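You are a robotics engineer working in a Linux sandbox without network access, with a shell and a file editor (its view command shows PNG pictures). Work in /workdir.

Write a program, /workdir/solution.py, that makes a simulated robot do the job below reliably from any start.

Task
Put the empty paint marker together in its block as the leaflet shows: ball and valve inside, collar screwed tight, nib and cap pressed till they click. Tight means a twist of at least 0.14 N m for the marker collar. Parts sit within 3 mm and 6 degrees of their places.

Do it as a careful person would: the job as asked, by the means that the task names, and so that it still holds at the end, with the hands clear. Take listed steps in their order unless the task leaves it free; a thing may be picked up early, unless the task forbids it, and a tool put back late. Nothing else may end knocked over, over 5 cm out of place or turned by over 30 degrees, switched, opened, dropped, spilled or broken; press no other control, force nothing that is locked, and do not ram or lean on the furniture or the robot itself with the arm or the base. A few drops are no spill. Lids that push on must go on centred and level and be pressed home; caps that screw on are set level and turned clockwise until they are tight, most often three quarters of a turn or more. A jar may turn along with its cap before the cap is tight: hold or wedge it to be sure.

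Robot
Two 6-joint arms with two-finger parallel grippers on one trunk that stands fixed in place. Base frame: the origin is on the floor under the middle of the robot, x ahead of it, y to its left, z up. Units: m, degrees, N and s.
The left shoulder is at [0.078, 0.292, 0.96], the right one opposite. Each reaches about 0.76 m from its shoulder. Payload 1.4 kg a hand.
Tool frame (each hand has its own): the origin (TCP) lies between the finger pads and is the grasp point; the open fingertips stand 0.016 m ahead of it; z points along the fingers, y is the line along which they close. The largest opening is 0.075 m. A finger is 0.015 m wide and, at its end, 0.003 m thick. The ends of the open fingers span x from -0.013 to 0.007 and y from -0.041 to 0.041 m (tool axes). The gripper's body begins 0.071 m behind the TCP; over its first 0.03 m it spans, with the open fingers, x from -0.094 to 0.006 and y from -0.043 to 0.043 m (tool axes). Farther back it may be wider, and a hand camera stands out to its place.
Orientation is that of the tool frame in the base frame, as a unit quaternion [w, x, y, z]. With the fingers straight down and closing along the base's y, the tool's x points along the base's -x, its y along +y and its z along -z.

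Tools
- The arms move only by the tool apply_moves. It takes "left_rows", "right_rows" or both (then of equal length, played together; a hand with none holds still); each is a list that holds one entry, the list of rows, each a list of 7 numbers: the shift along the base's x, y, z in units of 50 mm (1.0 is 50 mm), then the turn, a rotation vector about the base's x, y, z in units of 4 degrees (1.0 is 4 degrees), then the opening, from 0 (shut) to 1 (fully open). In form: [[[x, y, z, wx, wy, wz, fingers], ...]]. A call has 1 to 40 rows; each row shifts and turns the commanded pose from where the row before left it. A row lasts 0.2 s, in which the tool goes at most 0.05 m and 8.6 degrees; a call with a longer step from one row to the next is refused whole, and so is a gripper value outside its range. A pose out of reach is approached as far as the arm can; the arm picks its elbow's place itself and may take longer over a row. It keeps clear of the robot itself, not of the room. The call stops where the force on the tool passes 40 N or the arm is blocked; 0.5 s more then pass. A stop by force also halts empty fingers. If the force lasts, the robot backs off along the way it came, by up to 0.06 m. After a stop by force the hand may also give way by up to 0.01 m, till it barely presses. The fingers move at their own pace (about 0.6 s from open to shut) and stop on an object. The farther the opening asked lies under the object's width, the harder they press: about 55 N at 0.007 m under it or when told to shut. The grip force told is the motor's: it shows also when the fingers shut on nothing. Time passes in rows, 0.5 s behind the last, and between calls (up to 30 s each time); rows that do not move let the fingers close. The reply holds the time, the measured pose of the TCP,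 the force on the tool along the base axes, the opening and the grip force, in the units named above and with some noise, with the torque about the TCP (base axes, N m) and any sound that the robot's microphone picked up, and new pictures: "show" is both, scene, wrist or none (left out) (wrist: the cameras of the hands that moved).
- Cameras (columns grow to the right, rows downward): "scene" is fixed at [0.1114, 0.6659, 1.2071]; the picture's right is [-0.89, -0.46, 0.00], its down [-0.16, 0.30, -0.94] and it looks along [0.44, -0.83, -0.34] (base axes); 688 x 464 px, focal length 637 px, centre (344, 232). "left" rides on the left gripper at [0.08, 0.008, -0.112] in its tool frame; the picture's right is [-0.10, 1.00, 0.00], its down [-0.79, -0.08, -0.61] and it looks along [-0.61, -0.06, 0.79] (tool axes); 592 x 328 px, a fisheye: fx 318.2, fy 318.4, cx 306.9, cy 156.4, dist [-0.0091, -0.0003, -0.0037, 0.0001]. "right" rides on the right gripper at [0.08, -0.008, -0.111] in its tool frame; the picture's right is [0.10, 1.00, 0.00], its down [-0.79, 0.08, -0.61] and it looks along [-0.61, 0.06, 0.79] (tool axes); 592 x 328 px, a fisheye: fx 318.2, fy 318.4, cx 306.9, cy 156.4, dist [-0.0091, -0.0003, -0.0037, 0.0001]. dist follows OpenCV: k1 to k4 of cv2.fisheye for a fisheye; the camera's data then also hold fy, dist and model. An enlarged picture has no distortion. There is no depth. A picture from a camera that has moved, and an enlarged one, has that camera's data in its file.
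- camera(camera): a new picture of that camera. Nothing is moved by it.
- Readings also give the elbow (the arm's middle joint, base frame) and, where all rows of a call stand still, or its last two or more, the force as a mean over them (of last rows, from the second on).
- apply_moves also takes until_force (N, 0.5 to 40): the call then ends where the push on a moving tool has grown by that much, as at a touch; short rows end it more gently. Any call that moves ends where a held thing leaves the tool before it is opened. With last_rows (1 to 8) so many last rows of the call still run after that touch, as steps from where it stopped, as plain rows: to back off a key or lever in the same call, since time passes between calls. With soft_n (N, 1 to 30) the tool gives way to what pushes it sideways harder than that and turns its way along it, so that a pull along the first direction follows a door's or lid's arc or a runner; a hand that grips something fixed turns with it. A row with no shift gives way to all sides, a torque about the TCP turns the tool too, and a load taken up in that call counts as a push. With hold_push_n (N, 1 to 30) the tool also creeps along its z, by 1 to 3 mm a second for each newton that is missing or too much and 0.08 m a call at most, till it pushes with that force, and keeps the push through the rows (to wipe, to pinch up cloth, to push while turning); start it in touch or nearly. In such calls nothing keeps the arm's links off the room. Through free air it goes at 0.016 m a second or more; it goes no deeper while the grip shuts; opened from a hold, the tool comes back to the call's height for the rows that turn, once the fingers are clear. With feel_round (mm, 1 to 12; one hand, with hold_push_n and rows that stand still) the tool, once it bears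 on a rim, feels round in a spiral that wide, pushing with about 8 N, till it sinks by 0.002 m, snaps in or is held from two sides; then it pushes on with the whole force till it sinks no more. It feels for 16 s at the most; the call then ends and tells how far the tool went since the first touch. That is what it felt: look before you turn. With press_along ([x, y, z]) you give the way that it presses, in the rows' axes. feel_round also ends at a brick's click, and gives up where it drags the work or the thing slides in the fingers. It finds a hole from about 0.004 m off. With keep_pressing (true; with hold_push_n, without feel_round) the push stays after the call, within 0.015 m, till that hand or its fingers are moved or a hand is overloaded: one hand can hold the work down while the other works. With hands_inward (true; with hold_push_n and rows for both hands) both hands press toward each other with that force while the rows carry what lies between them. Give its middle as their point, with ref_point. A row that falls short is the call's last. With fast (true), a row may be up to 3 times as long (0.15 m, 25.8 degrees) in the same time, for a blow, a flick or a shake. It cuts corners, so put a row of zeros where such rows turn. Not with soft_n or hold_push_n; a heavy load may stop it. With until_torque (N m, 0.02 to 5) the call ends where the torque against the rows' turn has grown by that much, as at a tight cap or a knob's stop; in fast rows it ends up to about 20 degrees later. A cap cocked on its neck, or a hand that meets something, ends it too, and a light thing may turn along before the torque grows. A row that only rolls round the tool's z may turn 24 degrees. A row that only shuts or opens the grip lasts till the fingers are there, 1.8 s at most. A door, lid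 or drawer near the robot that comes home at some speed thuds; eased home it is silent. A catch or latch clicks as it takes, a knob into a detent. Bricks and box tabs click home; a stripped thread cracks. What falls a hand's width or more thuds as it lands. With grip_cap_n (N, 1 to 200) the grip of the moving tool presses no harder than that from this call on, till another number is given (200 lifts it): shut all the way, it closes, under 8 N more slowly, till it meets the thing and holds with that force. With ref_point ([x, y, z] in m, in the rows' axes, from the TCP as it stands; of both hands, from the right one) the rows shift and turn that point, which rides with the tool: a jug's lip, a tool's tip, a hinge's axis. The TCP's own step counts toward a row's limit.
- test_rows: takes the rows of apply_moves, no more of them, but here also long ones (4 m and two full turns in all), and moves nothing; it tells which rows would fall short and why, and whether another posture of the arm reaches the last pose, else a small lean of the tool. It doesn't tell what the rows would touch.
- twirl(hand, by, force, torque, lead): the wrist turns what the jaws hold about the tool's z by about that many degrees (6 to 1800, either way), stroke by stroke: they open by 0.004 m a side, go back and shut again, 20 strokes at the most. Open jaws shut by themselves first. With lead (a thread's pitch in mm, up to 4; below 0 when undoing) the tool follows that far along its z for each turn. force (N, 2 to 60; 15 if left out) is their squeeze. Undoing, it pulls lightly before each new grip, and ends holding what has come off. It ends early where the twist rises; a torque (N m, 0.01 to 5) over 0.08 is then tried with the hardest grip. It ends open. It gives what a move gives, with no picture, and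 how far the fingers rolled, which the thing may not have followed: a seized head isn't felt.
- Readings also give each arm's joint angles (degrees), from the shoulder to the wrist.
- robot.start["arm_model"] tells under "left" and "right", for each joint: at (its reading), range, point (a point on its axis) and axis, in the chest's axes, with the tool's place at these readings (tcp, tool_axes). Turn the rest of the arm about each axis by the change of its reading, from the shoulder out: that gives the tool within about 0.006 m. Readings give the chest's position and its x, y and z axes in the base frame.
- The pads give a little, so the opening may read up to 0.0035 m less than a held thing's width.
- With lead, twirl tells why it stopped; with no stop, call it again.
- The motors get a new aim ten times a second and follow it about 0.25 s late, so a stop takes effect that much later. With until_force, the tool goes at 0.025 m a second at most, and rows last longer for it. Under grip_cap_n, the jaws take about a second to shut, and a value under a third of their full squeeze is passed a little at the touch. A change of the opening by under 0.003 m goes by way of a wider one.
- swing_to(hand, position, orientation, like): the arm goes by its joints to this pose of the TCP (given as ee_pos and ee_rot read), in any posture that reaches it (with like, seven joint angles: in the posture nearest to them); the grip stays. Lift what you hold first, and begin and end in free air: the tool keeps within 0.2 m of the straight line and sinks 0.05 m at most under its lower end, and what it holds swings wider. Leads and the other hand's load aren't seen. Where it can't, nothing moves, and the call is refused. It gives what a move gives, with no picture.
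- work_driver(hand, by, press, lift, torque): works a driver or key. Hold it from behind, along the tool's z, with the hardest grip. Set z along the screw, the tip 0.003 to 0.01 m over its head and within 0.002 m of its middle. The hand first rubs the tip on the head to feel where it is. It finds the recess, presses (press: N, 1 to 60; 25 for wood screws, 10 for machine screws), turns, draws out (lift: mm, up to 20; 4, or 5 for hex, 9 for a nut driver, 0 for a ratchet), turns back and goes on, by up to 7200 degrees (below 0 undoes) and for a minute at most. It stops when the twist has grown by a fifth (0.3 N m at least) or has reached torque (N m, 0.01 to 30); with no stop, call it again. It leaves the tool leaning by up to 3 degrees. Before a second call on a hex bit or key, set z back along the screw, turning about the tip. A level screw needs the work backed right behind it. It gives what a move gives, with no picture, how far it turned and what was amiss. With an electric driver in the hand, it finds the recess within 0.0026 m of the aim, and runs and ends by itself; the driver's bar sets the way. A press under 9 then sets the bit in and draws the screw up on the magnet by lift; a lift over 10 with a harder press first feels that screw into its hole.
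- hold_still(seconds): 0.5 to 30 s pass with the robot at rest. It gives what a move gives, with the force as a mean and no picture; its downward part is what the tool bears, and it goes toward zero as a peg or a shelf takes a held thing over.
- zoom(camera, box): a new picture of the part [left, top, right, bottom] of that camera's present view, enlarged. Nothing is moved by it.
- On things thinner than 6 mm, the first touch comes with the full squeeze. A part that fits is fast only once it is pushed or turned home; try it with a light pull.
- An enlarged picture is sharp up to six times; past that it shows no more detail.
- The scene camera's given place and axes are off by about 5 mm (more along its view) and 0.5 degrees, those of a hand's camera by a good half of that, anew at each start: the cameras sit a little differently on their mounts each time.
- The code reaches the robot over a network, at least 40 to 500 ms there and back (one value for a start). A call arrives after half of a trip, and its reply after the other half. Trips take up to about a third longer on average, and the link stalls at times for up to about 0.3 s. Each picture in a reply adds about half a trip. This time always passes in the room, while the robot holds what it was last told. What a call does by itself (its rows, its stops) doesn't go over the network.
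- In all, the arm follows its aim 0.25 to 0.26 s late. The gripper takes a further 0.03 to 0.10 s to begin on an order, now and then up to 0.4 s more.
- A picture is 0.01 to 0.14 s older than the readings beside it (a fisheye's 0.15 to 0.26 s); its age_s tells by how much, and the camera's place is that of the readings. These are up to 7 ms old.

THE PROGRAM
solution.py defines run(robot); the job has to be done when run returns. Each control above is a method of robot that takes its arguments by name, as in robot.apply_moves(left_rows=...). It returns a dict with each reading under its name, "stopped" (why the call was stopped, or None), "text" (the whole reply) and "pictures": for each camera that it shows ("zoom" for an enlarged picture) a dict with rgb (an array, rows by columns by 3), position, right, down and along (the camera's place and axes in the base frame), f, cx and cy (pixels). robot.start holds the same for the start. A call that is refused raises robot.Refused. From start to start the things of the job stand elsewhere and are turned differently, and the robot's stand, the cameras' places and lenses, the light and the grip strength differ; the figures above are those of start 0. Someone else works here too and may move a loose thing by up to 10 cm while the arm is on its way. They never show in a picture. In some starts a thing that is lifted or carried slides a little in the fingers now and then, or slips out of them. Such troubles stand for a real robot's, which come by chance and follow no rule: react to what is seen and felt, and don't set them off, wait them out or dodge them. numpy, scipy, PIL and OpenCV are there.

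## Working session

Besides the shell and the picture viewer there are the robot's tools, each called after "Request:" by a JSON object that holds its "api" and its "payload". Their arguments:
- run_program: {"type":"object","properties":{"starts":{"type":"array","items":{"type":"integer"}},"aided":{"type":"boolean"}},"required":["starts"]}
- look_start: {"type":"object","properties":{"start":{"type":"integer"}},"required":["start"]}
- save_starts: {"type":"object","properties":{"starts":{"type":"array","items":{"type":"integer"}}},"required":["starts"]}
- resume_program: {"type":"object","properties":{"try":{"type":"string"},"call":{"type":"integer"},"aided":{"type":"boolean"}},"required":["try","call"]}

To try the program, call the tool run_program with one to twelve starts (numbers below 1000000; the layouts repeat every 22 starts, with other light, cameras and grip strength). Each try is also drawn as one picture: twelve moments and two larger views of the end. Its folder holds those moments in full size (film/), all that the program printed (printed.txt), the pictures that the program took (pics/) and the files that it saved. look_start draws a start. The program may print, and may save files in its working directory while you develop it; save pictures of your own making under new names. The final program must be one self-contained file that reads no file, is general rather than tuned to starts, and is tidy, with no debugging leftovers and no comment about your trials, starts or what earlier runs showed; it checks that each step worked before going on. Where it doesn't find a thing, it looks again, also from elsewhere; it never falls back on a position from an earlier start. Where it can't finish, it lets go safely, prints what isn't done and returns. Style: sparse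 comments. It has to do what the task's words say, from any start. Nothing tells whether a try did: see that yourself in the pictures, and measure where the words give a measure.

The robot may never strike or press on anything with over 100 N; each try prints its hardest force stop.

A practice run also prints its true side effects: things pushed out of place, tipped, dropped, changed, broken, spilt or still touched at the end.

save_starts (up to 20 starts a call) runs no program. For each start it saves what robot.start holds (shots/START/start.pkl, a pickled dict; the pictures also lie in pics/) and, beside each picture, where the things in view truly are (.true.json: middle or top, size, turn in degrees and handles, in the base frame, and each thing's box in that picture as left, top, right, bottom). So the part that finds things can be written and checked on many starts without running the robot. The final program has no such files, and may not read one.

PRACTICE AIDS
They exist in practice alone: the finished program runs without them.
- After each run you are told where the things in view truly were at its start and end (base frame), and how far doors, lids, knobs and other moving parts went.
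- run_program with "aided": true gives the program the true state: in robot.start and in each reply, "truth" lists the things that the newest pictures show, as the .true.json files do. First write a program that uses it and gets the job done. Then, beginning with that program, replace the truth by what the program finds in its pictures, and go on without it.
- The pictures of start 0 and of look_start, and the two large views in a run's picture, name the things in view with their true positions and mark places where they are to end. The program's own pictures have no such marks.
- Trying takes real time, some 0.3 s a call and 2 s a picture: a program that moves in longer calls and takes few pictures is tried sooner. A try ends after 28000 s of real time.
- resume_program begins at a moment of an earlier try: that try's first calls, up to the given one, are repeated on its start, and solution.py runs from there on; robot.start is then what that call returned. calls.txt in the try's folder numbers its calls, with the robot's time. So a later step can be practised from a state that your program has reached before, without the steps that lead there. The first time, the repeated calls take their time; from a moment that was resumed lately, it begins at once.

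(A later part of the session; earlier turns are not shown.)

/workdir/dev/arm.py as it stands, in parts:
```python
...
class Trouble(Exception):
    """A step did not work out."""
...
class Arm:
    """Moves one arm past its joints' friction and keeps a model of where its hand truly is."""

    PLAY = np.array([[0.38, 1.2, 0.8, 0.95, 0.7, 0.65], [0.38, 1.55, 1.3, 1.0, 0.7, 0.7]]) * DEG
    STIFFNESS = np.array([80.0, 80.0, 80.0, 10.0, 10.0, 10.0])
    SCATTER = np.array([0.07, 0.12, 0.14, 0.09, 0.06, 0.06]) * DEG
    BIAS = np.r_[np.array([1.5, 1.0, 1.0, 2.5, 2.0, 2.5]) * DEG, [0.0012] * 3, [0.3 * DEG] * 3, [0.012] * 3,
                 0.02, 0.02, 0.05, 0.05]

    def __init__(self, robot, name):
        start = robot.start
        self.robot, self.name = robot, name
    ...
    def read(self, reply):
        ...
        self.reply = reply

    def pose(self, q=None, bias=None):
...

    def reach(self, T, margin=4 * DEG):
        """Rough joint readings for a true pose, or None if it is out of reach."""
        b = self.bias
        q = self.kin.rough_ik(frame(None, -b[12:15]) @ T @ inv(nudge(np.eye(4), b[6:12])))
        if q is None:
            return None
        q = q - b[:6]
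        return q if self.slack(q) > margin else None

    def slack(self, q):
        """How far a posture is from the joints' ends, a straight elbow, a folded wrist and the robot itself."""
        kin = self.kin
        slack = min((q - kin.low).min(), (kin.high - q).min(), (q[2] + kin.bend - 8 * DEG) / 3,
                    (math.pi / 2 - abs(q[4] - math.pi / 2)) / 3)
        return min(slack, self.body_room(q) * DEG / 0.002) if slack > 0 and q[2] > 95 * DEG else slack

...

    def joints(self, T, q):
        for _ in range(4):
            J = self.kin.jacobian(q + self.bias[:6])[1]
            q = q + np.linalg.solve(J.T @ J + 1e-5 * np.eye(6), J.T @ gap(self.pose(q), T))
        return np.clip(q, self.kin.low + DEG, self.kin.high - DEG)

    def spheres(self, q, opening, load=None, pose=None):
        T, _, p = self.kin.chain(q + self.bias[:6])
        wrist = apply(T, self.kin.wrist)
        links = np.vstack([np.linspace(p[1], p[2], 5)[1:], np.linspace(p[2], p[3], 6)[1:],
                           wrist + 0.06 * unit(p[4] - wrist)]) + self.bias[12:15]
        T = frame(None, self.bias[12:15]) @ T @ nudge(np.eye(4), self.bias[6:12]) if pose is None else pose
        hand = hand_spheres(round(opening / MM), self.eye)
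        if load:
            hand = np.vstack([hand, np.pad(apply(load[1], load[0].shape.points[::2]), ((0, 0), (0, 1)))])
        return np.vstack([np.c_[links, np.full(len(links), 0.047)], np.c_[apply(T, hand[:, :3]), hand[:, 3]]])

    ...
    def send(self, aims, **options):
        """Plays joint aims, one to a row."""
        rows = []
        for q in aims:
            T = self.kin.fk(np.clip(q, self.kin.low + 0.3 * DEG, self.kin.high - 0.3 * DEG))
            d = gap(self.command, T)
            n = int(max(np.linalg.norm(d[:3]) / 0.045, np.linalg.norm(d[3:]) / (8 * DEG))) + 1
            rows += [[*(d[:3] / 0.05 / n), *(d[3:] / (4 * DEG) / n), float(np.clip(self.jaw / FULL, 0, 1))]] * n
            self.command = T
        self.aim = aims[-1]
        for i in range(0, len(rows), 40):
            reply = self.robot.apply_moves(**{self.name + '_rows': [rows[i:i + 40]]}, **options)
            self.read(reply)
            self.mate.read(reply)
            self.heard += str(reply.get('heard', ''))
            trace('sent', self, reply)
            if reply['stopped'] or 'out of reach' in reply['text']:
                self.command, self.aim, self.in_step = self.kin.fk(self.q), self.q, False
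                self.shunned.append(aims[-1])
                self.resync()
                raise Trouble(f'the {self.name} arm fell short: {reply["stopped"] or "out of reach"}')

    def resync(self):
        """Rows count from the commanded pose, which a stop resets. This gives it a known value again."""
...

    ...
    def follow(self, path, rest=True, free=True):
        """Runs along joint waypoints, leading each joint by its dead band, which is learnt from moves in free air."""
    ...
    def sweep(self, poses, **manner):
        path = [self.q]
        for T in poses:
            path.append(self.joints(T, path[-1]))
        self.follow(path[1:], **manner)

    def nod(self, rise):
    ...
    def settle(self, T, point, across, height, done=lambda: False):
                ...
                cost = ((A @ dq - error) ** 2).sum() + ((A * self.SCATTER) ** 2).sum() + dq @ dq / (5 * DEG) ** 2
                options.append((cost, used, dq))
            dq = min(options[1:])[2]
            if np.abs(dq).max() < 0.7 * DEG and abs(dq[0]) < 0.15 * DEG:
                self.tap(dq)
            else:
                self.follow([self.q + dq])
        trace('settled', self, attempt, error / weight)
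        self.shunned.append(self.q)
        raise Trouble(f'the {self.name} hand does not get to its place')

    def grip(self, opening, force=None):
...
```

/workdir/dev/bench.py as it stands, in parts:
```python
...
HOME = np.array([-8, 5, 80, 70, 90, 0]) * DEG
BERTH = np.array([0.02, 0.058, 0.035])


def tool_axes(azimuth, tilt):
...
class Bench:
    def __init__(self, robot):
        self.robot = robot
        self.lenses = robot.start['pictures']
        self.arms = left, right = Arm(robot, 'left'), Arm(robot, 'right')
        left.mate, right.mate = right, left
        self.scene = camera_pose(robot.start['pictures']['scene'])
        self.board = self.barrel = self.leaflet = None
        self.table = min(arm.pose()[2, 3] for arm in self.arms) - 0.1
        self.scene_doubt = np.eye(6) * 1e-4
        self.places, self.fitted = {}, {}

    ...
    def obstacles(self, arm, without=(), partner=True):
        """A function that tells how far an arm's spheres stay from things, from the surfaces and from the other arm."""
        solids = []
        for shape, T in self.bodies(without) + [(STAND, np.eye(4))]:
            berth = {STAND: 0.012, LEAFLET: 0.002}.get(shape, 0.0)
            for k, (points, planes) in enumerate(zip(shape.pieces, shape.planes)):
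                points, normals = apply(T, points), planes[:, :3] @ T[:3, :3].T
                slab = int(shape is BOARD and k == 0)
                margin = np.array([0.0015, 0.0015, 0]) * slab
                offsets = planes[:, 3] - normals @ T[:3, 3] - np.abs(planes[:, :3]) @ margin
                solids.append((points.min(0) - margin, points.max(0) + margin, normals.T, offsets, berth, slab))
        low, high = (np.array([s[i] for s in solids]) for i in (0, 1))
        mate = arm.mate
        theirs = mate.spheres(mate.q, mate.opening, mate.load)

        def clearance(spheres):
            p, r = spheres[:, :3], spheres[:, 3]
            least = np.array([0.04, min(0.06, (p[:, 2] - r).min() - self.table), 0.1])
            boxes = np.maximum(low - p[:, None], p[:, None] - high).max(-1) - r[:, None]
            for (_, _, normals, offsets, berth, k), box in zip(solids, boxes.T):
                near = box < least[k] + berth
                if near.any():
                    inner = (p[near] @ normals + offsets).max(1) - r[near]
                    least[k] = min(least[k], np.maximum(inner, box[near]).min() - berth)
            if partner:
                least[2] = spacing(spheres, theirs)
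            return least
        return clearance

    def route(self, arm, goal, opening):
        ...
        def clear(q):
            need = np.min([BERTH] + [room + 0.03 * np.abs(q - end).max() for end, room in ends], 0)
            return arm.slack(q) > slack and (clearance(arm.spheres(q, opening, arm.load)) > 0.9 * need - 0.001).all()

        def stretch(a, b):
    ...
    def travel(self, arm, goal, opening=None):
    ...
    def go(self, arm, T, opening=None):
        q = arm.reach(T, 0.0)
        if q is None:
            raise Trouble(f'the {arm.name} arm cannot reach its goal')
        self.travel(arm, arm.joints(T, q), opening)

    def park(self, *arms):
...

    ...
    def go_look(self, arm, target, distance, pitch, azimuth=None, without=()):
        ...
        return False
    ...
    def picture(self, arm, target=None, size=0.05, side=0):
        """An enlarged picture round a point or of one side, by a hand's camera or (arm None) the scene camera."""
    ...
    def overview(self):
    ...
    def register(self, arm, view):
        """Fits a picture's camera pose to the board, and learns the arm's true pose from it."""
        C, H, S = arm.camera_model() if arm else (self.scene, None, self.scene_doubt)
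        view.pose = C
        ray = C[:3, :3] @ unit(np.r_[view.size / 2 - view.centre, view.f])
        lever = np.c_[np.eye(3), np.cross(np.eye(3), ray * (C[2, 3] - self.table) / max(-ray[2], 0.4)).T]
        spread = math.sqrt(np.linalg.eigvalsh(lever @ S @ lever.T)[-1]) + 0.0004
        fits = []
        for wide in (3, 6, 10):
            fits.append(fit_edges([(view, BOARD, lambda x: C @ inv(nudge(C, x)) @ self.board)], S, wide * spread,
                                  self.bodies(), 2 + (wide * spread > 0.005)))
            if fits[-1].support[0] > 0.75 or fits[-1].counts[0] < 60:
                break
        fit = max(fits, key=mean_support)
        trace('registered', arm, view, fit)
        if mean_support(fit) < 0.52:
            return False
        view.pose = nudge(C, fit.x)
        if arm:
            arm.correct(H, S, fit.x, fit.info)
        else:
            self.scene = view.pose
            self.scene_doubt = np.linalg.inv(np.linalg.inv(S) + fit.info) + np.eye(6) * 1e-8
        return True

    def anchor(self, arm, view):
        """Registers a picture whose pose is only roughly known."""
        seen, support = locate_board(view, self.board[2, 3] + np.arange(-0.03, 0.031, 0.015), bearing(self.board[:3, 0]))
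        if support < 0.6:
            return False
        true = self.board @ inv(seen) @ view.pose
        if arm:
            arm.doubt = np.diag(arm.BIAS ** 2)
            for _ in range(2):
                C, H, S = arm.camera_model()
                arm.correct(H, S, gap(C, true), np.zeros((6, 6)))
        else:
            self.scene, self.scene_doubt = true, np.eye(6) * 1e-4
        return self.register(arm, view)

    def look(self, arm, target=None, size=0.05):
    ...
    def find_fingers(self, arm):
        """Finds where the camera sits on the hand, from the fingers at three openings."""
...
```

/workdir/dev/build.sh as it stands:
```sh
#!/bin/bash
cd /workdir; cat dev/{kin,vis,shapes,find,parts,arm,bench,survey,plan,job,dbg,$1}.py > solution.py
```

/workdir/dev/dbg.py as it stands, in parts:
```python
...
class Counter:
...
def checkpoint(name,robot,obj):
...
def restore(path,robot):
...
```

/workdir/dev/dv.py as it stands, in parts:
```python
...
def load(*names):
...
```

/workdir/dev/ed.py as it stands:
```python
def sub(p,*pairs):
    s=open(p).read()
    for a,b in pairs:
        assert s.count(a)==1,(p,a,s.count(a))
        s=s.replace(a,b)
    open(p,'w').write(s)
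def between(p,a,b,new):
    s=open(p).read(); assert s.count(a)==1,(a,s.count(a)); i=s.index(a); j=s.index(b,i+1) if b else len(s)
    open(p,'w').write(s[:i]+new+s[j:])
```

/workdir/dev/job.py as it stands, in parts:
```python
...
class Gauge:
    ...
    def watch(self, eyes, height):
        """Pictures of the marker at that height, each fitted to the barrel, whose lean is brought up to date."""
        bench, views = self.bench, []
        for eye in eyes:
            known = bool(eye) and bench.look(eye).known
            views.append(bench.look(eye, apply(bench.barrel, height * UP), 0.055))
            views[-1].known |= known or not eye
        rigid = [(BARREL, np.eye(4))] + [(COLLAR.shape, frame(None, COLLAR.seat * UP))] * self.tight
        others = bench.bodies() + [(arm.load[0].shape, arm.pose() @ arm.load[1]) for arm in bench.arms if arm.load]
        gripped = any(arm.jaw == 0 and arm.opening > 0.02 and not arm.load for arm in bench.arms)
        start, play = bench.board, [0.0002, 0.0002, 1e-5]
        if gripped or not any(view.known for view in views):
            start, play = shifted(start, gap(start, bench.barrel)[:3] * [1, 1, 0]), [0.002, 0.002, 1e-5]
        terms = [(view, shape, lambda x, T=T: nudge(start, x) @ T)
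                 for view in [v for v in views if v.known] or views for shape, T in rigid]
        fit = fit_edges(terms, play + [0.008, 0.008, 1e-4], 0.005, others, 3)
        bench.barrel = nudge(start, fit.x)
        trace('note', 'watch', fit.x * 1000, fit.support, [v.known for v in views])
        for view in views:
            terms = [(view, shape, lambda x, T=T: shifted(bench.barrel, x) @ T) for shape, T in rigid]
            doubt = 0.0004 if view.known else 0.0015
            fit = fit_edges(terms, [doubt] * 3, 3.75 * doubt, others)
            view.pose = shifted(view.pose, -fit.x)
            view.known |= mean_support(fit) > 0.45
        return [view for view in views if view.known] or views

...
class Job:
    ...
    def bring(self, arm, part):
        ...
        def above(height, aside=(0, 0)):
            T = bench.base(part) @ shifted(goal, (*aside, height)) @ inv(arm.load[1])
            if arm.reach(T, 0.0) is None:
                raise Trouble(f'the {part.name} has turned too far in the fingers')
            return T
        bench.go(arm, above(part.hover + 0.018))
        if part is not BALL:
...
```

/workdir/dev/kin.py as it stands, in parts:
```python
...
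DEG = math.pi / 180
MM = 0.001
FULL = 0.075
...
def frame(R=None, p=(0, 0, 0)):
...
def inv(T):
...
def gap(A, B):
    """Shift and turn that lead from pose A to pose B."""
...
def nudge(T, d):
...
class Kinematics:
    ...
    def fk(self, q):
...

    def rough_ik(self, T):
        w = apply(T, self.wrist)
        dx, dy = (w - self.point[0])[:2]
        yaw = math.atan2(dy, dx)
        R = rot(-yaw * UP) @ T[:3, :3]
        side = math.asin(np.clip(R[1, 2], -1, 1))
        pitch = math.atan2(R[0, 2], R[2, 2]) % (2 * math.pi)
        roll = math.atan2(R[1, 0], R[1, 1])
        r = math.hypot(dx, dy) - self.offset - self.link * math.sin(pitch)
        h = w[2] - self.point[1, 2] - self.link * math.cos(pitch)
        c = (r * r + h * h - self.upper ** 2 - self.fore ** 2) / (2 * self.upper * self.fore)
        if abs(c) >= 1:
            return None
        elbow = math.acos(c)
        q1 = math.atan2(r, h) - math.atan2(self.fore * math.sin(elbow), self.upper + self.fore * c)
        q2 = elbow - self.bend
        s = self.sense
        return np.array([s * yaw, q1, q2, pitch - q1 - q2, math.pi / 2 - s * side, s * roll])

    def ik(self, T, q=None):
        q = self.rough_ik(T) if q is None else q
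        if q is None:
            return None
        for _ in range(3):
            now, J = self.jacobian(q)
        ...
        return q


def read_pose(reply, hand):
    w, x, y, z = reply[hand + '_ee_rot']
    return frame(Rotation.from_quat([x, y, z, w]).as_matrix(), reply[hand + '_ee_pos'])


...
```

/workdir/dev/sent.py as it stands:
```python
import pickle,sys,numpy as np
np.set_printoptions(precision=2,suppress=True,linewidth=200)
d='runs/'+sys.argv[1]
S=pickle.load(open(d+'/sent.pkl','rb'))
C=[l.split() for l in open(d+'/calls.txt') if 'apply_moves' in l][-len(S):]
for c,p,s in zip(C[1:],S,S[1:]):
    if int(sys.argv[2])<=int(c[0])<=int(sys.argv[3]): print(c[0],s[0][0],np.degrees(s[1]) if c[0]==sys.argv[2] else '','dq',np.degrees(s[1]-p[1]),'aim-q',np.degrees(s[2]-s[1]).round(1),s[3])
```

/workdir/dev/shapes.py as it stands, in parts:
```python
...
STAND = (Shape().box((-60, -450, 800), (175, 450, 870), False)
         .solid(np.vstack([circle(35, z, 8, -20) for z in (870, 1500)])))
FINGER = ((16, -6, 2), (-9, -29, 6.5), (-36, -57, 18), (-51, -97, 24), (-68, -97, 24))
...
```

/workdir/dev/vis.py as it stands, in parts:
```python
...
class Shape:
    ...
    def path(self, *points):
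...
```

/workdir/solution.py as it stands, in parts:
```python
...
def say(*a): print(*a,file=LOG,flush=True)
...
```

```bash
cd /workdir && cat > dev/home.py <<'EOF'
import pickle,sys,numpy as np
np.set_printoptions(precision=1,suppress=True,linewidth=200)
HOME=np.radians([-8,5,80,70,90,0])
d='runs/'+sys.argv[1]
S=pickle.load(open(d+'/sent.pkl','rb'))
C=[l.split() for l in open(d+'/calls.txt') if 'apply_moves' in l][-len(S):]
for c,s in zip(C,S):
    if s[0][0]==sys.argv[2] and np.abs(s[2]-HOME).max()<.02 and np.abs(s[1]-HOME).max()<.2: print(c[0],c[1],np.degrees(s[2]-s[1]),np.degrees(HOME-s[1]))
EOF
python dev/home.py 035_start45 r; echo; python dev/home.py 035_start48 l; echo; python dev/home.py 035_start49 l; echo;  python dev/home.py 035_start50 l; grep CHECK runs/035_start45/log.txt | xargs
```

```text
2 5.0 [ 0.1  0.4 -0.1  0.2  0.1 -0.1] [ 0.1  0.5  0.1  0.2  0.1 -0.1]
52 78.5 [-0.1  0.4 -0.3 -0.1 -0.   0.3] [-0.1  0.5 -0.2  0.2 -0.1  0.4]
85 157.3 [ 0.1  0.4 -0.5 -0.2  0.1  0.3] [ 0.1  0.3 -0.1 -0.2  0.1  0.2]
102 189.8 [ 0.1  0.7 -0.9  0.  -0.   0.3] [ 0.1  0.6 -0.5  0.   0.   0.4]
136 245.4 [ 0.2  0.7 -1.   0.3 -0.   0.8] [ 0.2  0.5 -0.4  0.2  0.   0.8]
237 442.7 [ 0.3  0.9 -0.8 -0.2  0.2  0.3] [ 0.2  0.5 -0.  -0.2  0.3  0.2]
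528 804.5 [ 0.1  0.9 -0.8 -0.6 -0.2 -0.1] [ 0.2  0.4  0.1 -1.  -0.2 -0.1]
565 877.2 [-0.1  0.9 -0.8 -0.8 -0.4 -0. ] [-0.   0.2  0.1 -1.3 -0.4  0.1]
646 1030.7 [ 0.1  1.  -1.  -0.7 -0.1 -0.1] [ 0.2  0.4 -0.1 -1.3 -0.1  0.3]
839 1373.0 [ 0.2  1.2 -1.2 -0.5 -0.2  0.2] [ 0.3  0.5 -0.3 -1.1 -0.1  0.6]
926 1537.6 [ 0.1  1.2 -0.6 -0.6 -0.2  0. ] [ 0.2  0.5  0.3 -1.1 -0.   0.3]
940 1562.0 [-0.   0.9 -0.7 -1.2 -0.5  0.3] [ 0.1  0.2  0.2 -1.6 -0.3  0.6]
983 1638.7 [ 0.   0.9 -0.4 -0.5 -0.2  0.1] [ 0.2  0.2  0.4 -0.7  0.1  0.3]
1067 1771.3 [-0.   1.  -0.4 -0.5 -0.5  0. ] [ 0.   0.3  0.4 -0.6 -0.2  0.2]

27 35.0 [-0.1 -0.   0.6 -0.5  0.2  0.1] [-0.1  0.1  0.8 -0.6  0.2  0.1]
94 143.9 [-0.   0.4  0.2 -0.3  0.3  0.1] [ 0.   0.7  0.1 -0.   0.3  0.1]
163 221.5 [ 0.   0.2  0.3 -0.4  0.2  0.1] [ 0.1  0.3  0.2 -0.1  0.2  0. ]
230 309.7 [-0.2 -0.2  0.6 -0.5 -0.2  0.1] [-0.2 -0.3  0.5 -0.1 -0.2 -0. ]
523 702.5 [-0.2 -0.1  1.  -1.  -0.1 -0.3] [-0.1 -0.2  0.9 -0.6  0.  -0.4]
533 718.4 [-0.3  0.2  0.7 -0.7 -0.3 -0.6] [-0.2  0.2  0.4 -0.1 -0.3 -0.7]
580 788.0 [-0.4 -0.2  1.2 -1.2 -0.2 -0.4] [-0.3  0.   0.8 -0.6 -0.1 -0.4]
614 843.3 [-0.5 -0.3  1.1 -1.1 -0.4 -0.5] [-0.4  0.3  0.7 -0.5 -0.3 -0.4]
647 892.1 [-0.3 -1.   1.7 -1.4 -0.1 -0.3] [-0.2 -0.5  1.3 -0.8  0.  -0.1]
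680 942.3 [-0.5 -0.4  0.9 -0.8 -0.1 -0.5] [-0.4  0.4  0.5 -0.2 -0.  -0.3]
701 970.3 [-0.3 -0.5  1.5 -1.1  0.1 -0.1] [-0.2  0.2  1.1 -0.5  0.1  0.2]
789 1094.5 [-0.5 -0.8  1.4 -1.  -0.6 -0.4] [-0.4 -0.2  1.  -0.4 -0.5 -0.2]
856 1183.0 [-0.5 -0.2  0.7 -0.7 -0.6 -0.5] [-0.4  0.6  0.3 -0.1 -0.4 -0.3]
892 1240.5 [-0.  -0.  -1.3  0.8  0.2  0.1] [ 0.1  0.7 -1.7  1.4  0.5  0.4]
913 1269.3 [ 0.1  0.   0.1 -0.1  0.3  0.2] [0.2 0.4 0.1 0.2 0.5 0.4]

27 36.5 [-0.1  0.4 -0.1  0.2  0.   0.1] [-0.1  0.6  0.   0.3 -0.  -0. ]
144 228.3 [ 0.1  0.1 -0.2 -0.2  0.1  0.2] [ 0.   0.3 -0.  -0.2  0.1  0.1]
236 405.9 [ 0.2 -0.3  0.4 -0.3  0.2  0. ] [ 0.1  0.   0.2  0.   0.1 -0.1]
362 649.7 [-0.  -0.6  1.4 -0.4  0.3 -0.1] [-0.2 -0.2  1.3 -0.2  0.2 -0.3]
381 682.0 [-0.1 -0.4  0.6 -0.2 -0.5 -0.1] [-0.3  0.   0.2  0.2 -0.7 -0.2]
428 750.1 [-0.  -0.6  0.8 -0.5 -0.1 -0.2] [-0.2 -0.1  0.4 -0.1 -0.2 -0.3]
503 875.1 [-0.1 -0.6  1.1 -0.6 -0.1 -0.3] [-0.2  0.1  0.7  0.  -0.2 -0.3]
541 960.7 [ 0.1 -0.4  1.1 -0.6  0.1 -0.1] [ 0.   0.1  0.8 -0.   0.1 -0.1]
607 1056.6 [ 0.1 -0.6  1.  -0.6  0.1 -0.2] [ 0.  -0.   0.7 -0.1 -0.  -0.2]

27 36.8 [-0.1  0.7 -0.5  0.1 -0.   0. ] [-0.1  0.8 -0.4  0.1 -0.1  0. ]
102 164.2 [ 0.   0.4  0.2 -0.4  0.3  0.2] [ 0.1  0.4  0.5 -0.5  0.2  0.2]
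156 230.8 [ 0.  -0.3 -0.1 -0.1  0.1  0. ] [ 0.1 -0.5  0.2 -0.   0.  -0. ]
218 315.2 [-0.  -0.3 -0.2 -0.2 -0.   0.1] [-0.  -0.4 -0.   0.1 -0.1  0.1]
342 535.5 [ 0.3  0.3 -0.6  0.3  0.3  0.7] [ 0.3  0.3 -0.4  0.4  0.1  0.5]
401 617.5 [ 0.3  0.3 -1.   0.2  0.3  0.2] [ 0.3  0.1 -0.2 -0.2  0.2  0.1]
424 653.0 [ 0.1  0.1 -0.6 -0.  -0.   0.1] [-0.1 -0.2  0.2 -0.4 -0.2  0. ]
478 730.3 [ 0.4  0.2 -0.5  0.4  0.4  0.6] [ 0.3  0.2  0.3 -0.   0.3  0.5]
504 768.2 [ 0.1  0.6 -1.5  0.6  0.3  0.4] [-0.   0.4 -0.6  0.1  0.1  0.2]
CHECKPOINT 0put1 0 CHECKPOINT 1put1 88 CHECKPOINT 2put1 235 CHECKPOINT 2scr1 526 CHECKPOINT 2scr2 565 CHECKPOINT 2scr3 646 CHECKPOINT 2scr4 839 CHECKPOINT 3put1 924 CHECKPOINT 3pre1 981 CHECKPOINT 4put1 1006 CHECKPOINT 4pre1 1065
```

```bash
cd /workdir && grep -B1 swing runs/034_start9/calls.txt; cat > dev/e16.py <<'EOF'
def probe(arm,tag):
    out=[]
    for s in (1,-1,1,-1,1,-1):
        arm.send([HOME+s*4*DEG]*4+[HOME+s*2*DEG,HOME,HOME,HOME]); out.append(gap(arm.kin.fk(HOME),arm.kin.fk(arm.q)))
    say(tag,'offset',np.mean(out,0)*[1e3,1e3,1e3,57,57,57])
    arm.resync()
def run(robot):
    b=Bench(robot); b.park(*b.arms); arm=b.arms[1]
    probe(arm,'start'); probe(arm,'start')
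    def go(n,rows):
        for _ in range(n): robot.apply_moves(right_rows=[[[*(np.array(r[:3])/50).tolist(),*(np.array(r[3:])/4).tolist(),1.0] for r in rows]])
    go(150,[[0.04,0.4*0,0.13,0.02,0.004,0]]); probe(arm,'150 calls: 6 0 19.5 | 3 .6 0')
    go(30,[[0,0.4,0,0,0.045,.1]]); probe(arm,'30 calls: 0 12 0 | 0 1.35 3')
    go(10,[[0.02,0.04,0,0.0015,0.004,0.01]]*40); probe(arm,'400 rows: 8 16 0 | .6 1.6 4')
    go(100,[[0]*6]*2); probe(arm,'zeros')
    rng=np.random.default_rng(0)
    for k in range(2):
        for _ in range(100): arm.send([HOME+rng.normal(size=6)*2*DEG,HOME+rng.normal(size=6)*.2*DEG])
        probe(arm,'taps')
    for k in range(2):
        for _ in range(10): arm.send([HOME+rng.normal(size=6)*2*DEG for _ in range(20)])
        probe(arm,'rows')
    out=[]
    for k in range(12):
        arm.follow([HOME+rng.normal(size=6)*3*DEG]); q=arm.q; t=arm.reply['clock']; arm.resync(); say(np.degrees(arm.q-q),arm.reply['clock']-t)
EOF
dev/build.sh e16
```

```text
19 36.6 s apply_moves
20 37.6 s swing_to
--
28 51.4 s apply_moves
29 52.5 s swing_to
```

Request:
{"api": "run_program", "payload": {"starts": [45], "aided": true}}

```text
start 45: the program ran to its end; ended at 944 s after 606 calls; force stops 0; side effects: none; picture: runs/040_start45/film.png
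truly, at the start (base frame, m): mixing ball middle [0.541, -0.152, 0.763], turned -167.0 degrees; marker valve middle [0.554, -0.002, 0.775], turned -96.0 degrees; marker collar middle [0.489, -0.114, 0.78], turned 100.0 degrees; felt nib middle [0.529, 0.082, 0.775], turned -86.0 degrees; jumbo marker cap middle [0.453, 0.168, 0.782], turned 101.0 degrees; empty marker barrel middle [0.51, 0.04, 0.81], turned -90.0 degrees; marker filling board middle [0.51, 0.04, 0.767], turned -90.0 degrees
truly, at the end (base frame, m): mixing ball middle [0.541, -0.152, 0.763], turned -167.0 degrees; marker valve middle [0.554, -0.002, 0.775], turned -96.0 degrees; marker collar middle [0.489, -0.114, 0.78], turned 100.0 degrees; felt nib middle [0.529, 0.082, 0.775], turned -86.0 degrees; jumbo marker cap middle [0.453, 0.168, 0.782], turned 101.0 degrees; empty marker barrel middle [0.51, 0.04, 0.81], turned -90.0 degrees
```

```bash
cd /workdir && cat runs/036_start45/log.txt | cut -c1-200
```

```text
cat: runs/036_start45/log.txt: No such file or directory
```

```bash
cd /workdir && cat runs/040_start45/log.txt | cut -c1-200
```

```text
start offset [-0.44 -0.43 -1.15  0.08  0.23  0.12]
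start offset [-0.49 -0.21 -1.6  -0.1   0.31  0.02]
150 calls: 6 0 19.5 | 3 .6 0 offset [-0.25 -0.2  13.92  2.86  0.25 -0.02]
30 calls: 0 12 0 | 0 1.35 3 offset [ 0.02 11.83 -0.92 -0.02  1.42  3.03]
400 rows: 8 16 0 | .6 1.6 4 offset [-0.55 -0.09 -1.08 -0.02  0.32  4.08]
zeros offset [-0.7  -0.16 -1.48 -0.07  0.35  0.11]
taps offset [-1.04 -0.01 -0.85 -0.08  0.34  0.16]
taps offset [-1.19 -0.06 -1.88 -0.    0.27  0.11]
rows offset [-0.67  0.77 -1.44 -0.1   0.17  0.06]
rows offset [ 0.8  -0.47 -2.47  0.04  0.35  0.07]
[-0.    0.01  0.01 -0.   -0.    0.  ] 1.0
[-0.02 -0.01 -0.01  0.01  0.01 -0.01] 1.0
[-0.    0.01  0.01 -0.   -0.01 -0.07] 1.0
[ 0.03  0.   -0.    0.    0.09  0.01] 1.0
[ 0.06 -0.01  0.01  0.01  0.01  0.01] 0.8999999999999773
[ 0.12  0.    0.01  0.    0.03 -0.01] 1.0
[-0.05  0.04 -0.09  0.08  0.01  0.02] 1.0
[-0.01 -0.   -0.01 -0.01  0.   -0.  ] 1.0
[ 0.11 -0.01 -0.    0.01  0.05  0.  ] 1.0
[-0.01  0.01 -0.01 -0.01 -0.03  0.  ] 1.0
[-0.   -0.01 -0.01  0.   -0.    0.  ] 1.0
[-0.01 -0.02  0.06 -0.03  0.   -0.  ] 1.0
```

```bash
cd /workdir && grep -n " 58[0-9]\.[0-9] s" runs/035_start51/calls.txt; python dev/sent.py 035_start51 398 421; for c in 286 287 288 289 290 416 417; do python dev/sent.py 035_start51 $c $c; done; ls runs/035_start51/film; rm -f dev/m1.png; grep "^fit.*collar" runs/035_start51/log.txt | awk '{print $2}' | xargs;  python dev/show.py 035_start51 780 m7 m8 f22 f28
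```

```text
411:411 580.8 s apply_moves
412:412 582.0 s apply_moves
413:413 584.3 s apply_moves
414:414 585.2 s swing_to
415:415 586.1 s apply_moves
416:416 587.1 s apply_moves
417:417 589.8 s apply_moves
398 l [ 31.13  44.53  87.48 -19.21  66.91  -7.71] dq [  7.1  -33.67  71.77 -64.82  38.89  39.11] aim-q [-0.1 -0.5  0.4 -0.4  0.   0.2] [-0.3  0.1  0. ]
401 l  dq [-0.04  0.02 -0.06  0.12 -0.11  0.01] aim-q [-0.1 -0.6  0.5 -0.5  0.1  0.2] [-0.65  0.25 -0.18]
402 l  dq [ -7.11  31.84 -69.23  63.27 -39.49 -39.2 ] aim-q [-0.5  1.6 -0.3  3.  -0.  -1. ] [-4.15  1.57  1.36]
403 l  dq [ 0.04 -0.18  2.12  0.02  0.   -0.21] aim-q [-0.2 -0.1 -2.  -0.3 -0.1  0.3] [-1.1  1.3 -1.1]
404 l  dq [-0.01 -0.09  0.02 -0.68  0.05  0.11] aim-q [-0.2 -0.  -2.   0.3 -0.1  0.2] [-0.19  0.   -1.02]
405 l  dq [  7.07 -31.82  67.77 -64.22  39.33  39.9 ] aim-q [-0.1 -0.3  0.3 -0.   0.  -0.2] [ 1.  -0.8 -0.5]
408 l  dq [-0.01 -0.4  -0.01  1.69  0.33 -0.81] aim-q [-0.1 -0.3  0.2 -0.1  0.1 -0. ] [-0.1  0.  -0.2]
409 l  dq [-0.06  0.01 -0.   -0.01 -0.01  0.09] aim-q [-0.1 -0.3  0.2 -0.1  0.1 -0.1] [-0.17  0.02 -0.1 ]
410 l  dq [ -7.24  31.31 -66.88  63.11 -39.8  -40.3 ] aim-q [-0.4  0.5  0.9  1.7  0.3 -0.4] [-3.75  1.13  1.52]
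411 l  dq [ 0.02  3.19 -4.09  4.32  0.49 -0.18] aim-q [-0.2 -3.5  4.3 -4.6 -0.5  0.2] [-1.9  0.7 -3.6]
412 l  dq [ 0.    1.11 -3.1  -0.71  0.02  0.1 ] aim-q [-0.2 -4.6  7.4 -3.8 -0.6  0.1] [ 0.12 -0.31 -1.53]
413 l  dq [ -1.41  -1.67  15.31 -14.1   -3.23  20.78] aim-q [149.5  38.8 -26.2  53.2 152.4  26.5] [-8.6  4.   1.3]
415 l  dq [-0.26  0.17 -3.41  0.4  -1.28 -0.88] aim-q [ 0.   0.6  0.2  0.1  0.3 -0.1] [-5.5  2.9  0.6]
416 l  dq [-0.02  0.26 -1.43  1.28 -0.01 -0.  ] aim-q [ 0.   0.3  1.7 -1.2  0.3 -0.1] [-4.82  1.94  0.63]
417 l  dq [-0.16 -1.4  -1.98  3.72  0.06  0.09] aim-q [ 0.   1.4 -5.2  3.1 -0.1 -0.1] [ 2.8 -0.5  0.1]
418 r  dq [ -6.43 -28.69  90.14 -90.83  38.94  22.51] aim-q [ 0.2 -0.4  0.4 -0.3 -0.6 -0.1] [-0.7  1.6 -0.7]
419 r  dq [-0.07 -0.01 -0.02  0.02  1.15 -0.01] aim-q [ 0.2 -0.4  0.4 -0.3 -1.8 -0.1] [-0.58  0.42 -0.77]
420 r  dq [-3.42 -4.99  8.26 -2.11 -0.48 -0.88] aim-q [ 0.6 -0.2  0.2 -0.9 -2.3 -0.1] [ 1.2  0.4 -0.7]
421 l  dq [-20.09 -38.87 -40.47 124.21  27.03   6.77] aim-q [-0.1  0.4 -0.3 -0.4  0.  -0.2] [0.6 0.2 0.9]
287 r [ 13.98  43.31 121.58 -56.81  57.22  -5.52] dq [  21.77   38.94   41.29 -126.5   -32.96   -5.61] aim-q [-0.1 -0.3  0.4  0.1 -0.1 -0.4] [-0.4 -1.   0.4]
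289 r [ 15.73  46.59 116.17 -54.9   58.81  -5.4 ] dq [ 1.75  3.28 -5.41  1.91  1.59  0.12] aim-q [-0.1 -0.3  0.5 -0.  -0.1 -0. ] [-0.2  0.   0.3]
416 l [ 22.11  78.28  24.48  35.28  23.22 -28.29] dq [-0.02  0.26 -1.43  1.28 -0.01 -0.  ] aim-q [ 0.   0.3  1.7 -1.2  0.3 -0.1] [-4.82  1.94  0.63]
417 l [ 21.94  76.88  22.49  39.    23.28 -28.2 ] dq [-0.16 -1.4  -1.98  3.72  0.06  0.09] aim-q [ 0.   1.4 -5.2  3.1 -0.1 -0.1] [ 2.8 -0.5  0.1]
00_0s.png
01_39s.png
02_79s.png
03_139s.png
04_200s.png
05_280s.png
06_386s.png
07_541s.png
08_711s.png
09_853s.png
10_999s.png
11_1130s.png
12 13 14 15 16 17 18 19 20 21 22 23 24 25 26 27 28 29 30 31 32 33
```

View /workdir/dev/m1.png

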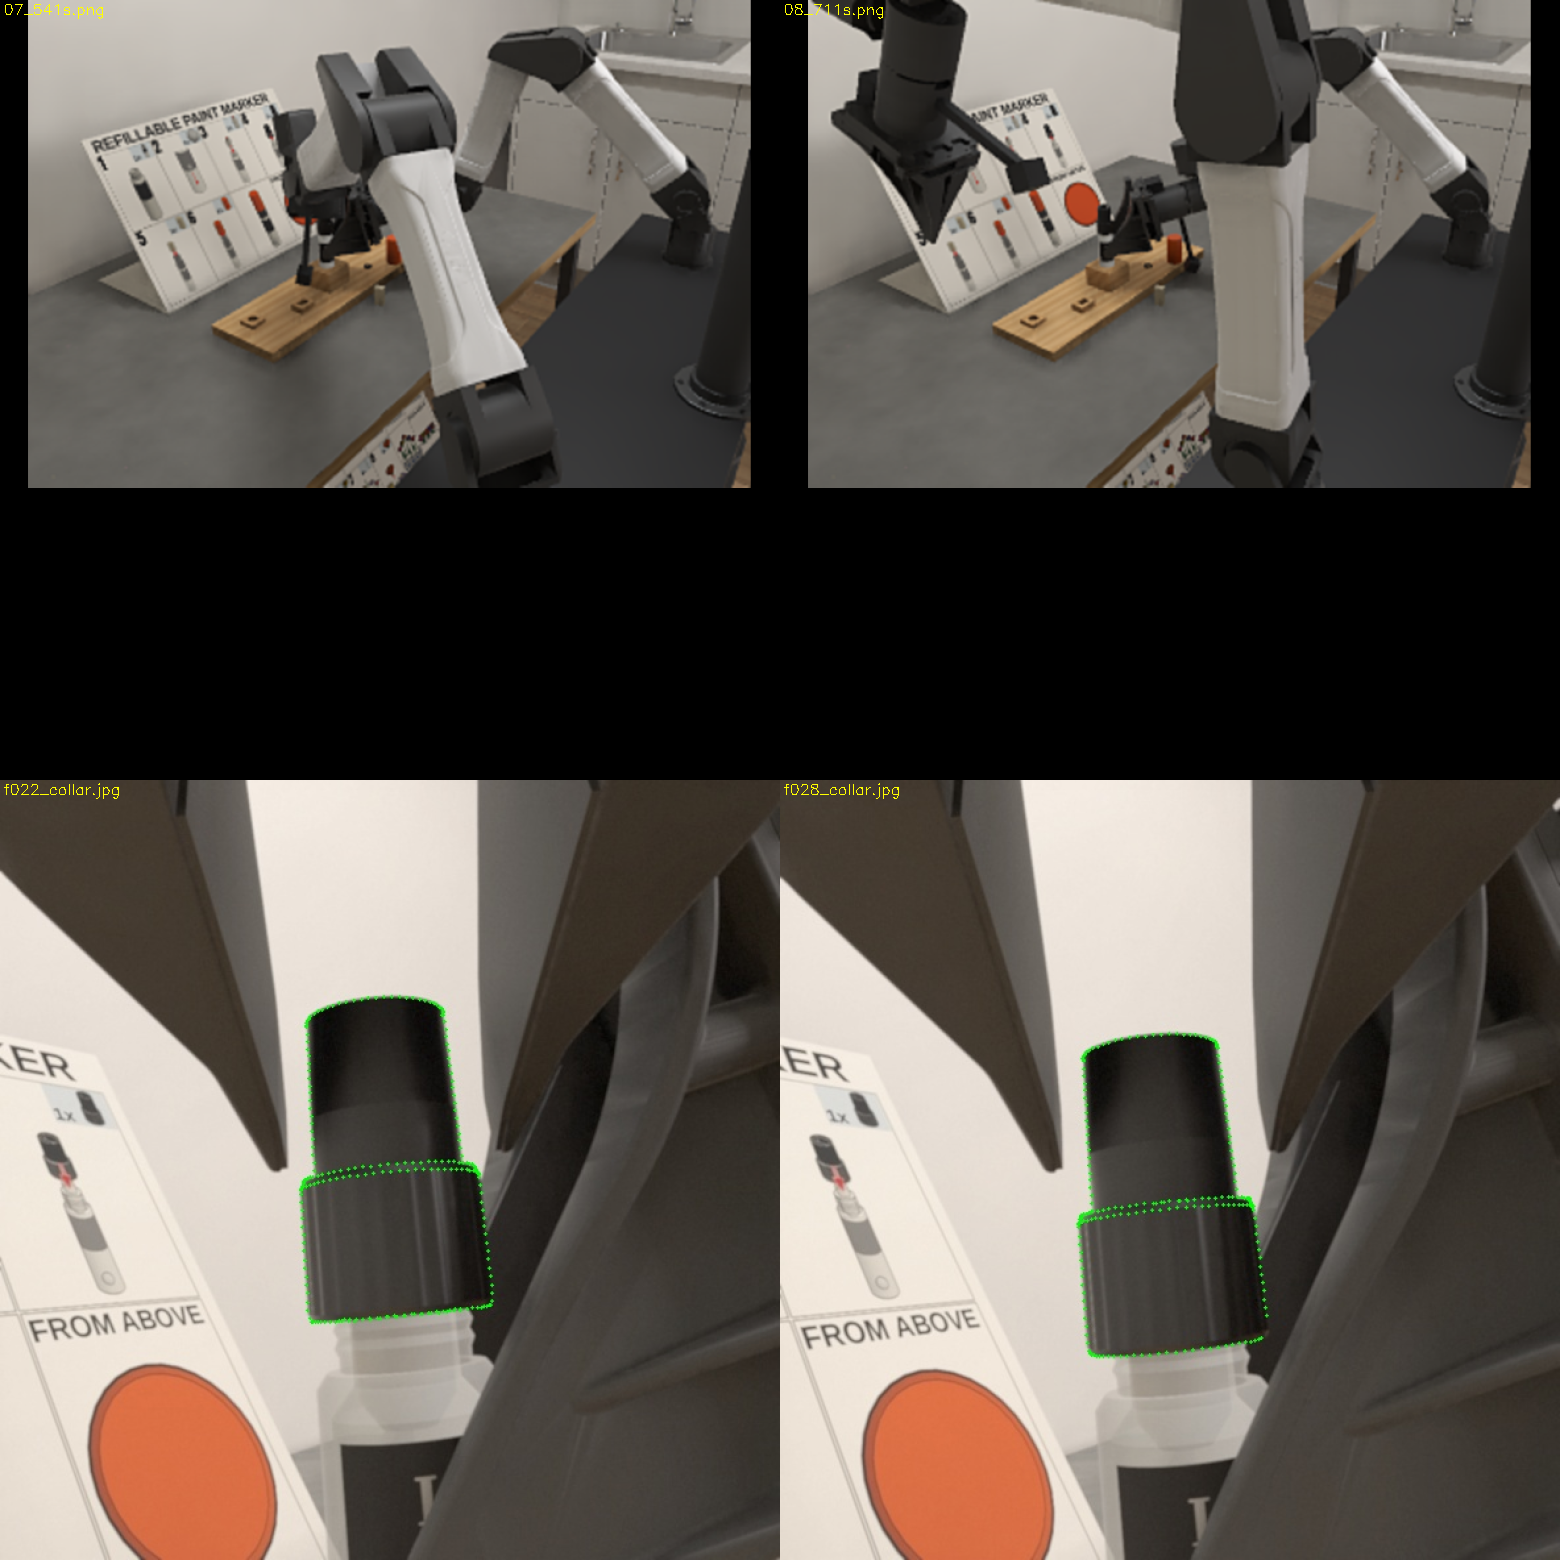

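```bash
cd /workdir && cat > /tmp/p.py <<'EOF'
import sys; sys.path.insert(0,'/workdir/dev')
from ed import *
s=open('dev/kin.py').read()
a=s.index("\n    def ik(self"); b=s.index("\n\ndef read_pose")
s=s[:a]+s[b:]
s=s.replace('''        if abs(c) >= 1:
            return None
        elbow = math.acos(c)
''','''        c = min(max(c, -0.995), 0.995)
        elbow = math.acos(c)
''').replace('''    def rough_ik(self, T):
''','''    def rough_ik(self, T):
        """The elbow-up posture that comes nearest to a pose, whatever the joints' ranges."""
''')
open('dev/kin.py','w').write(s)
sub('dev/shapes.py',("for z in (870, 1500)","for z in (870, 1380)"))
between('dev/arm.py',"    def reach(self","    def slack(self",'''    def rough_joints(self, T):
        b = self.bias
        return self.kin.rough_ik(frame(None, -b[12:15]) @ T @ inv(nudge(np.eye(4), b[6:12]))) - b[:6]

    def reach(self, T, margin):
        """Rough joint readings for a true pose, or None if it is out of reach."""
        q = self.rough_joints(T)
        return q if self.slack(q) > margin else None

    def joints(self, T):
        goal = T
        for _ in range(4):
            goal = nudge(goal, gap(self.pose(self.rough_joints(goal)), T))
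        return np.clip(self.rough_joints(goal), self.kin.low + DEG, self.kin.high - DEG)

''')
s=open('dev/arm.py').read()
a=s.index("    def joints(self, T, q):"); b=s.index("    def spheres(self")
open('dev/arm.py','w').write(s[:a]+s[b:])
sub('dev/arm.py',
('''            rows += [[*(d[:3] / 0.05 / n), *(d[3:] / (4 * DEG) / n), float(np.clip(self.jaw / FULL, 0, 1))]] * n
            self.command = T
''','''            step = np.round(d / n / self.GRAIN) * self.GRAIN
            rows += [[*(step / self.UNITS).tolist(), float(np.clip(self.jaw / FULL, 0, 1))]] * n
            self.command = nudge(self.command, n * step)
'''),
('''    PLAY = np''','''    UNITS, GRAIN = np.repeat([[50 * MM, 4 * DEG], [0.1 * MM, 0.01 * DEG]], 3, 1)
    PLAY = np'''),
('''                self.command, self.aim, self.in_step = self.kin.fk(self.q), self.q, False
                self.shunned.append(aims[-1])
                self.resync()
''','''                self.shunned.append(aims[-1])
                for arm in (self, self.mate):
                    arm.command, arm.aim, arm.in_step = arm.kin.fk(arm.q), arm.q, False
                    arm.resync()
'''),
('''        path = [self.q]
        for T in poses:
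            path.append(self.joints(T, path[-1]))
        self.follow(path[1:], **manner)
''','''        self.follow([self.joints(T) for T in poses], **manner)
'''),
('''        self.shunned.append(self.q)
''','''        self.shunned.append(self.q)
        self.in_step = False
'''))
sub('dev/bench.py',
('''        q = arm.reach(T, 0.0)
        if q is None:
            raise Trouble(f'the {arm.name} arm cannot reach its goal')
        self.travel(arm, arm.joints(T, q), opening)
''','''        if arm.reach(T, 0.0) is None:
            raise Trouble(f'the {arm.name} arm cannot reach its goal')
        self.travel(arm, arm.joints(T), opening)
'''),
('''            return arm.slack(q) > slack and (clearance(arm.spheres(q, opening, arm.load)) > 0.9 * need - 0.001).all()
''','''            need -= 0.1 * np.abs(need) + 0.001
            return arm.slack(q) > slack and (clearance(arm.spheres(q, opening, arm.load)) > need).all()
'''),
('''        self.board = self.barrel = self.leaflet = None
        self.table = min(arm.pose()[2, 3] for arm in self.arms) - 0.1
        self.scene_doubt = np.eye(6) * 1e-4
''','''        self.scene_doubt, self.scene_known = np.eye(6) * 1e-4, False
        self.table = self.board = self.barrel = self.leaflet = None
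'''),
('''        theirs = mate.spheres(mate.q, mate.opening, mate.load)
''','''        theirs = mate.spheres(mate.q, mate.opening, mate.load)
        floor = UNSEEN_FLOOR if self.leaflet is None else self.table
'''),
("(p[:, 2] - r).min() - self.table)","(p[:, 2] - r).min() - floor)"),
("BERTH = np.array([0.02, 0.058, 0.035])\n","BERTH = np.array([0.02, 0.058, 0.035])\nUNSEEN_FLOOR = 0.905\n"),
('''            self.scene = view.pose
''','''            self.scene, self.scene_known = view.pose, True
'''),
('''            self.scene, self.scene_doubt = true, np.eye(6) * 1e-4
''','''            self.scene, self.scene_doubt, self.scene_known = true, np.eye(6) * 1e-4, False
'''),
('''        if support < 0.6:
            return False
        true =''','''        if support < 0.6 or math.dist(seen[:3, 3], self.board[:3, 3]) > (0.12 if arm else 0.06):
            return False
        true ='''))
sub('dev/job.py',
('''            known = bool(eye) and bench.look(eye).known
''','''            known = bench.look(eye).known if eye else bench.scene_known
'''),("known |= known or not eye","known |= known"))
EOF
python /tmp/p.py; cat > dev/e16.py <<'EOF'
def run(robot):
    robot=Counter(robot); b=Bench(robot); out=[]
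    b.park(*b.arms); out.append((None,b.overview(),[]))
    for y,arm in itertools.product((0,.12),b.arms):
        b.park(arm.mate)
        ok=b.go_look(arm,np.array([.5,y*(1 if arm.name=='left' else -1),.75]),.47,35*DEG)
        say(arm.name,ok,np.degrees(arm.q),arm.pose()[:3,3])
        if ok:
            say('fingers',b.find_fingers(arm),arm.mount[:3,3]*1000)
            out.append((arm.name,b.picture(arm),[b.picture(arm,side=s) for s in (-1,1)]))
    for _,v,hs in out:
        for w in [v]+hs: del w.soft
    checkpoint('high',robot,(b,out))
EOF
dev/build.sh e16; cat > dev/t21.py <<'EOF'
exec(open('/workdir/dev/t5.py').read())
dv.trace=lambda k,*a: 0
J=restore('/workdir/runs/035_start51/ck_2scr1.pkl',None); rng=np.random.default_rng(0)
for arm in J.bench.arms:
    E=[]
    while len(E)<2000:
        q=np.radians(rng.uniform([-70,-30,8,-85,15,-115],[70,90,160,85,165,115]))
        if arm.slack(q)<0: continue
        T=arm.pose(q); e=gap(arm.pose(arm.joints(T)),T); E.append([np.linalg.norm(e[:3])*1000,np.linalg.norm(e[3:])*57,q[2]*57,arm.slack(q)*57])
    E=np.array(E); print(arm.kin.bend*57,[np.percentile(E[m,:2],[50,99,100],axis=0).T for m in (E[:,3]>2,E[:,3]<=2)])
EOF
python dev/t21.py
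```

```text
-13.69881934647024 [array([[  0.  , 461.22, 489.44],
       [  0.  , 167.55, 178.26]]), array([[  0.  , 458.25, 486.35],
       [  0.  , 175.56, 178.95]])]
-13.670789279122946 [array([[  0.  , 466.32, 486.89],
       [  0.  , 164.92, 173.42]]), array([[  0.  , 472.99, 496.63],
       [  0.  , 170.57, 170.96]])]
```

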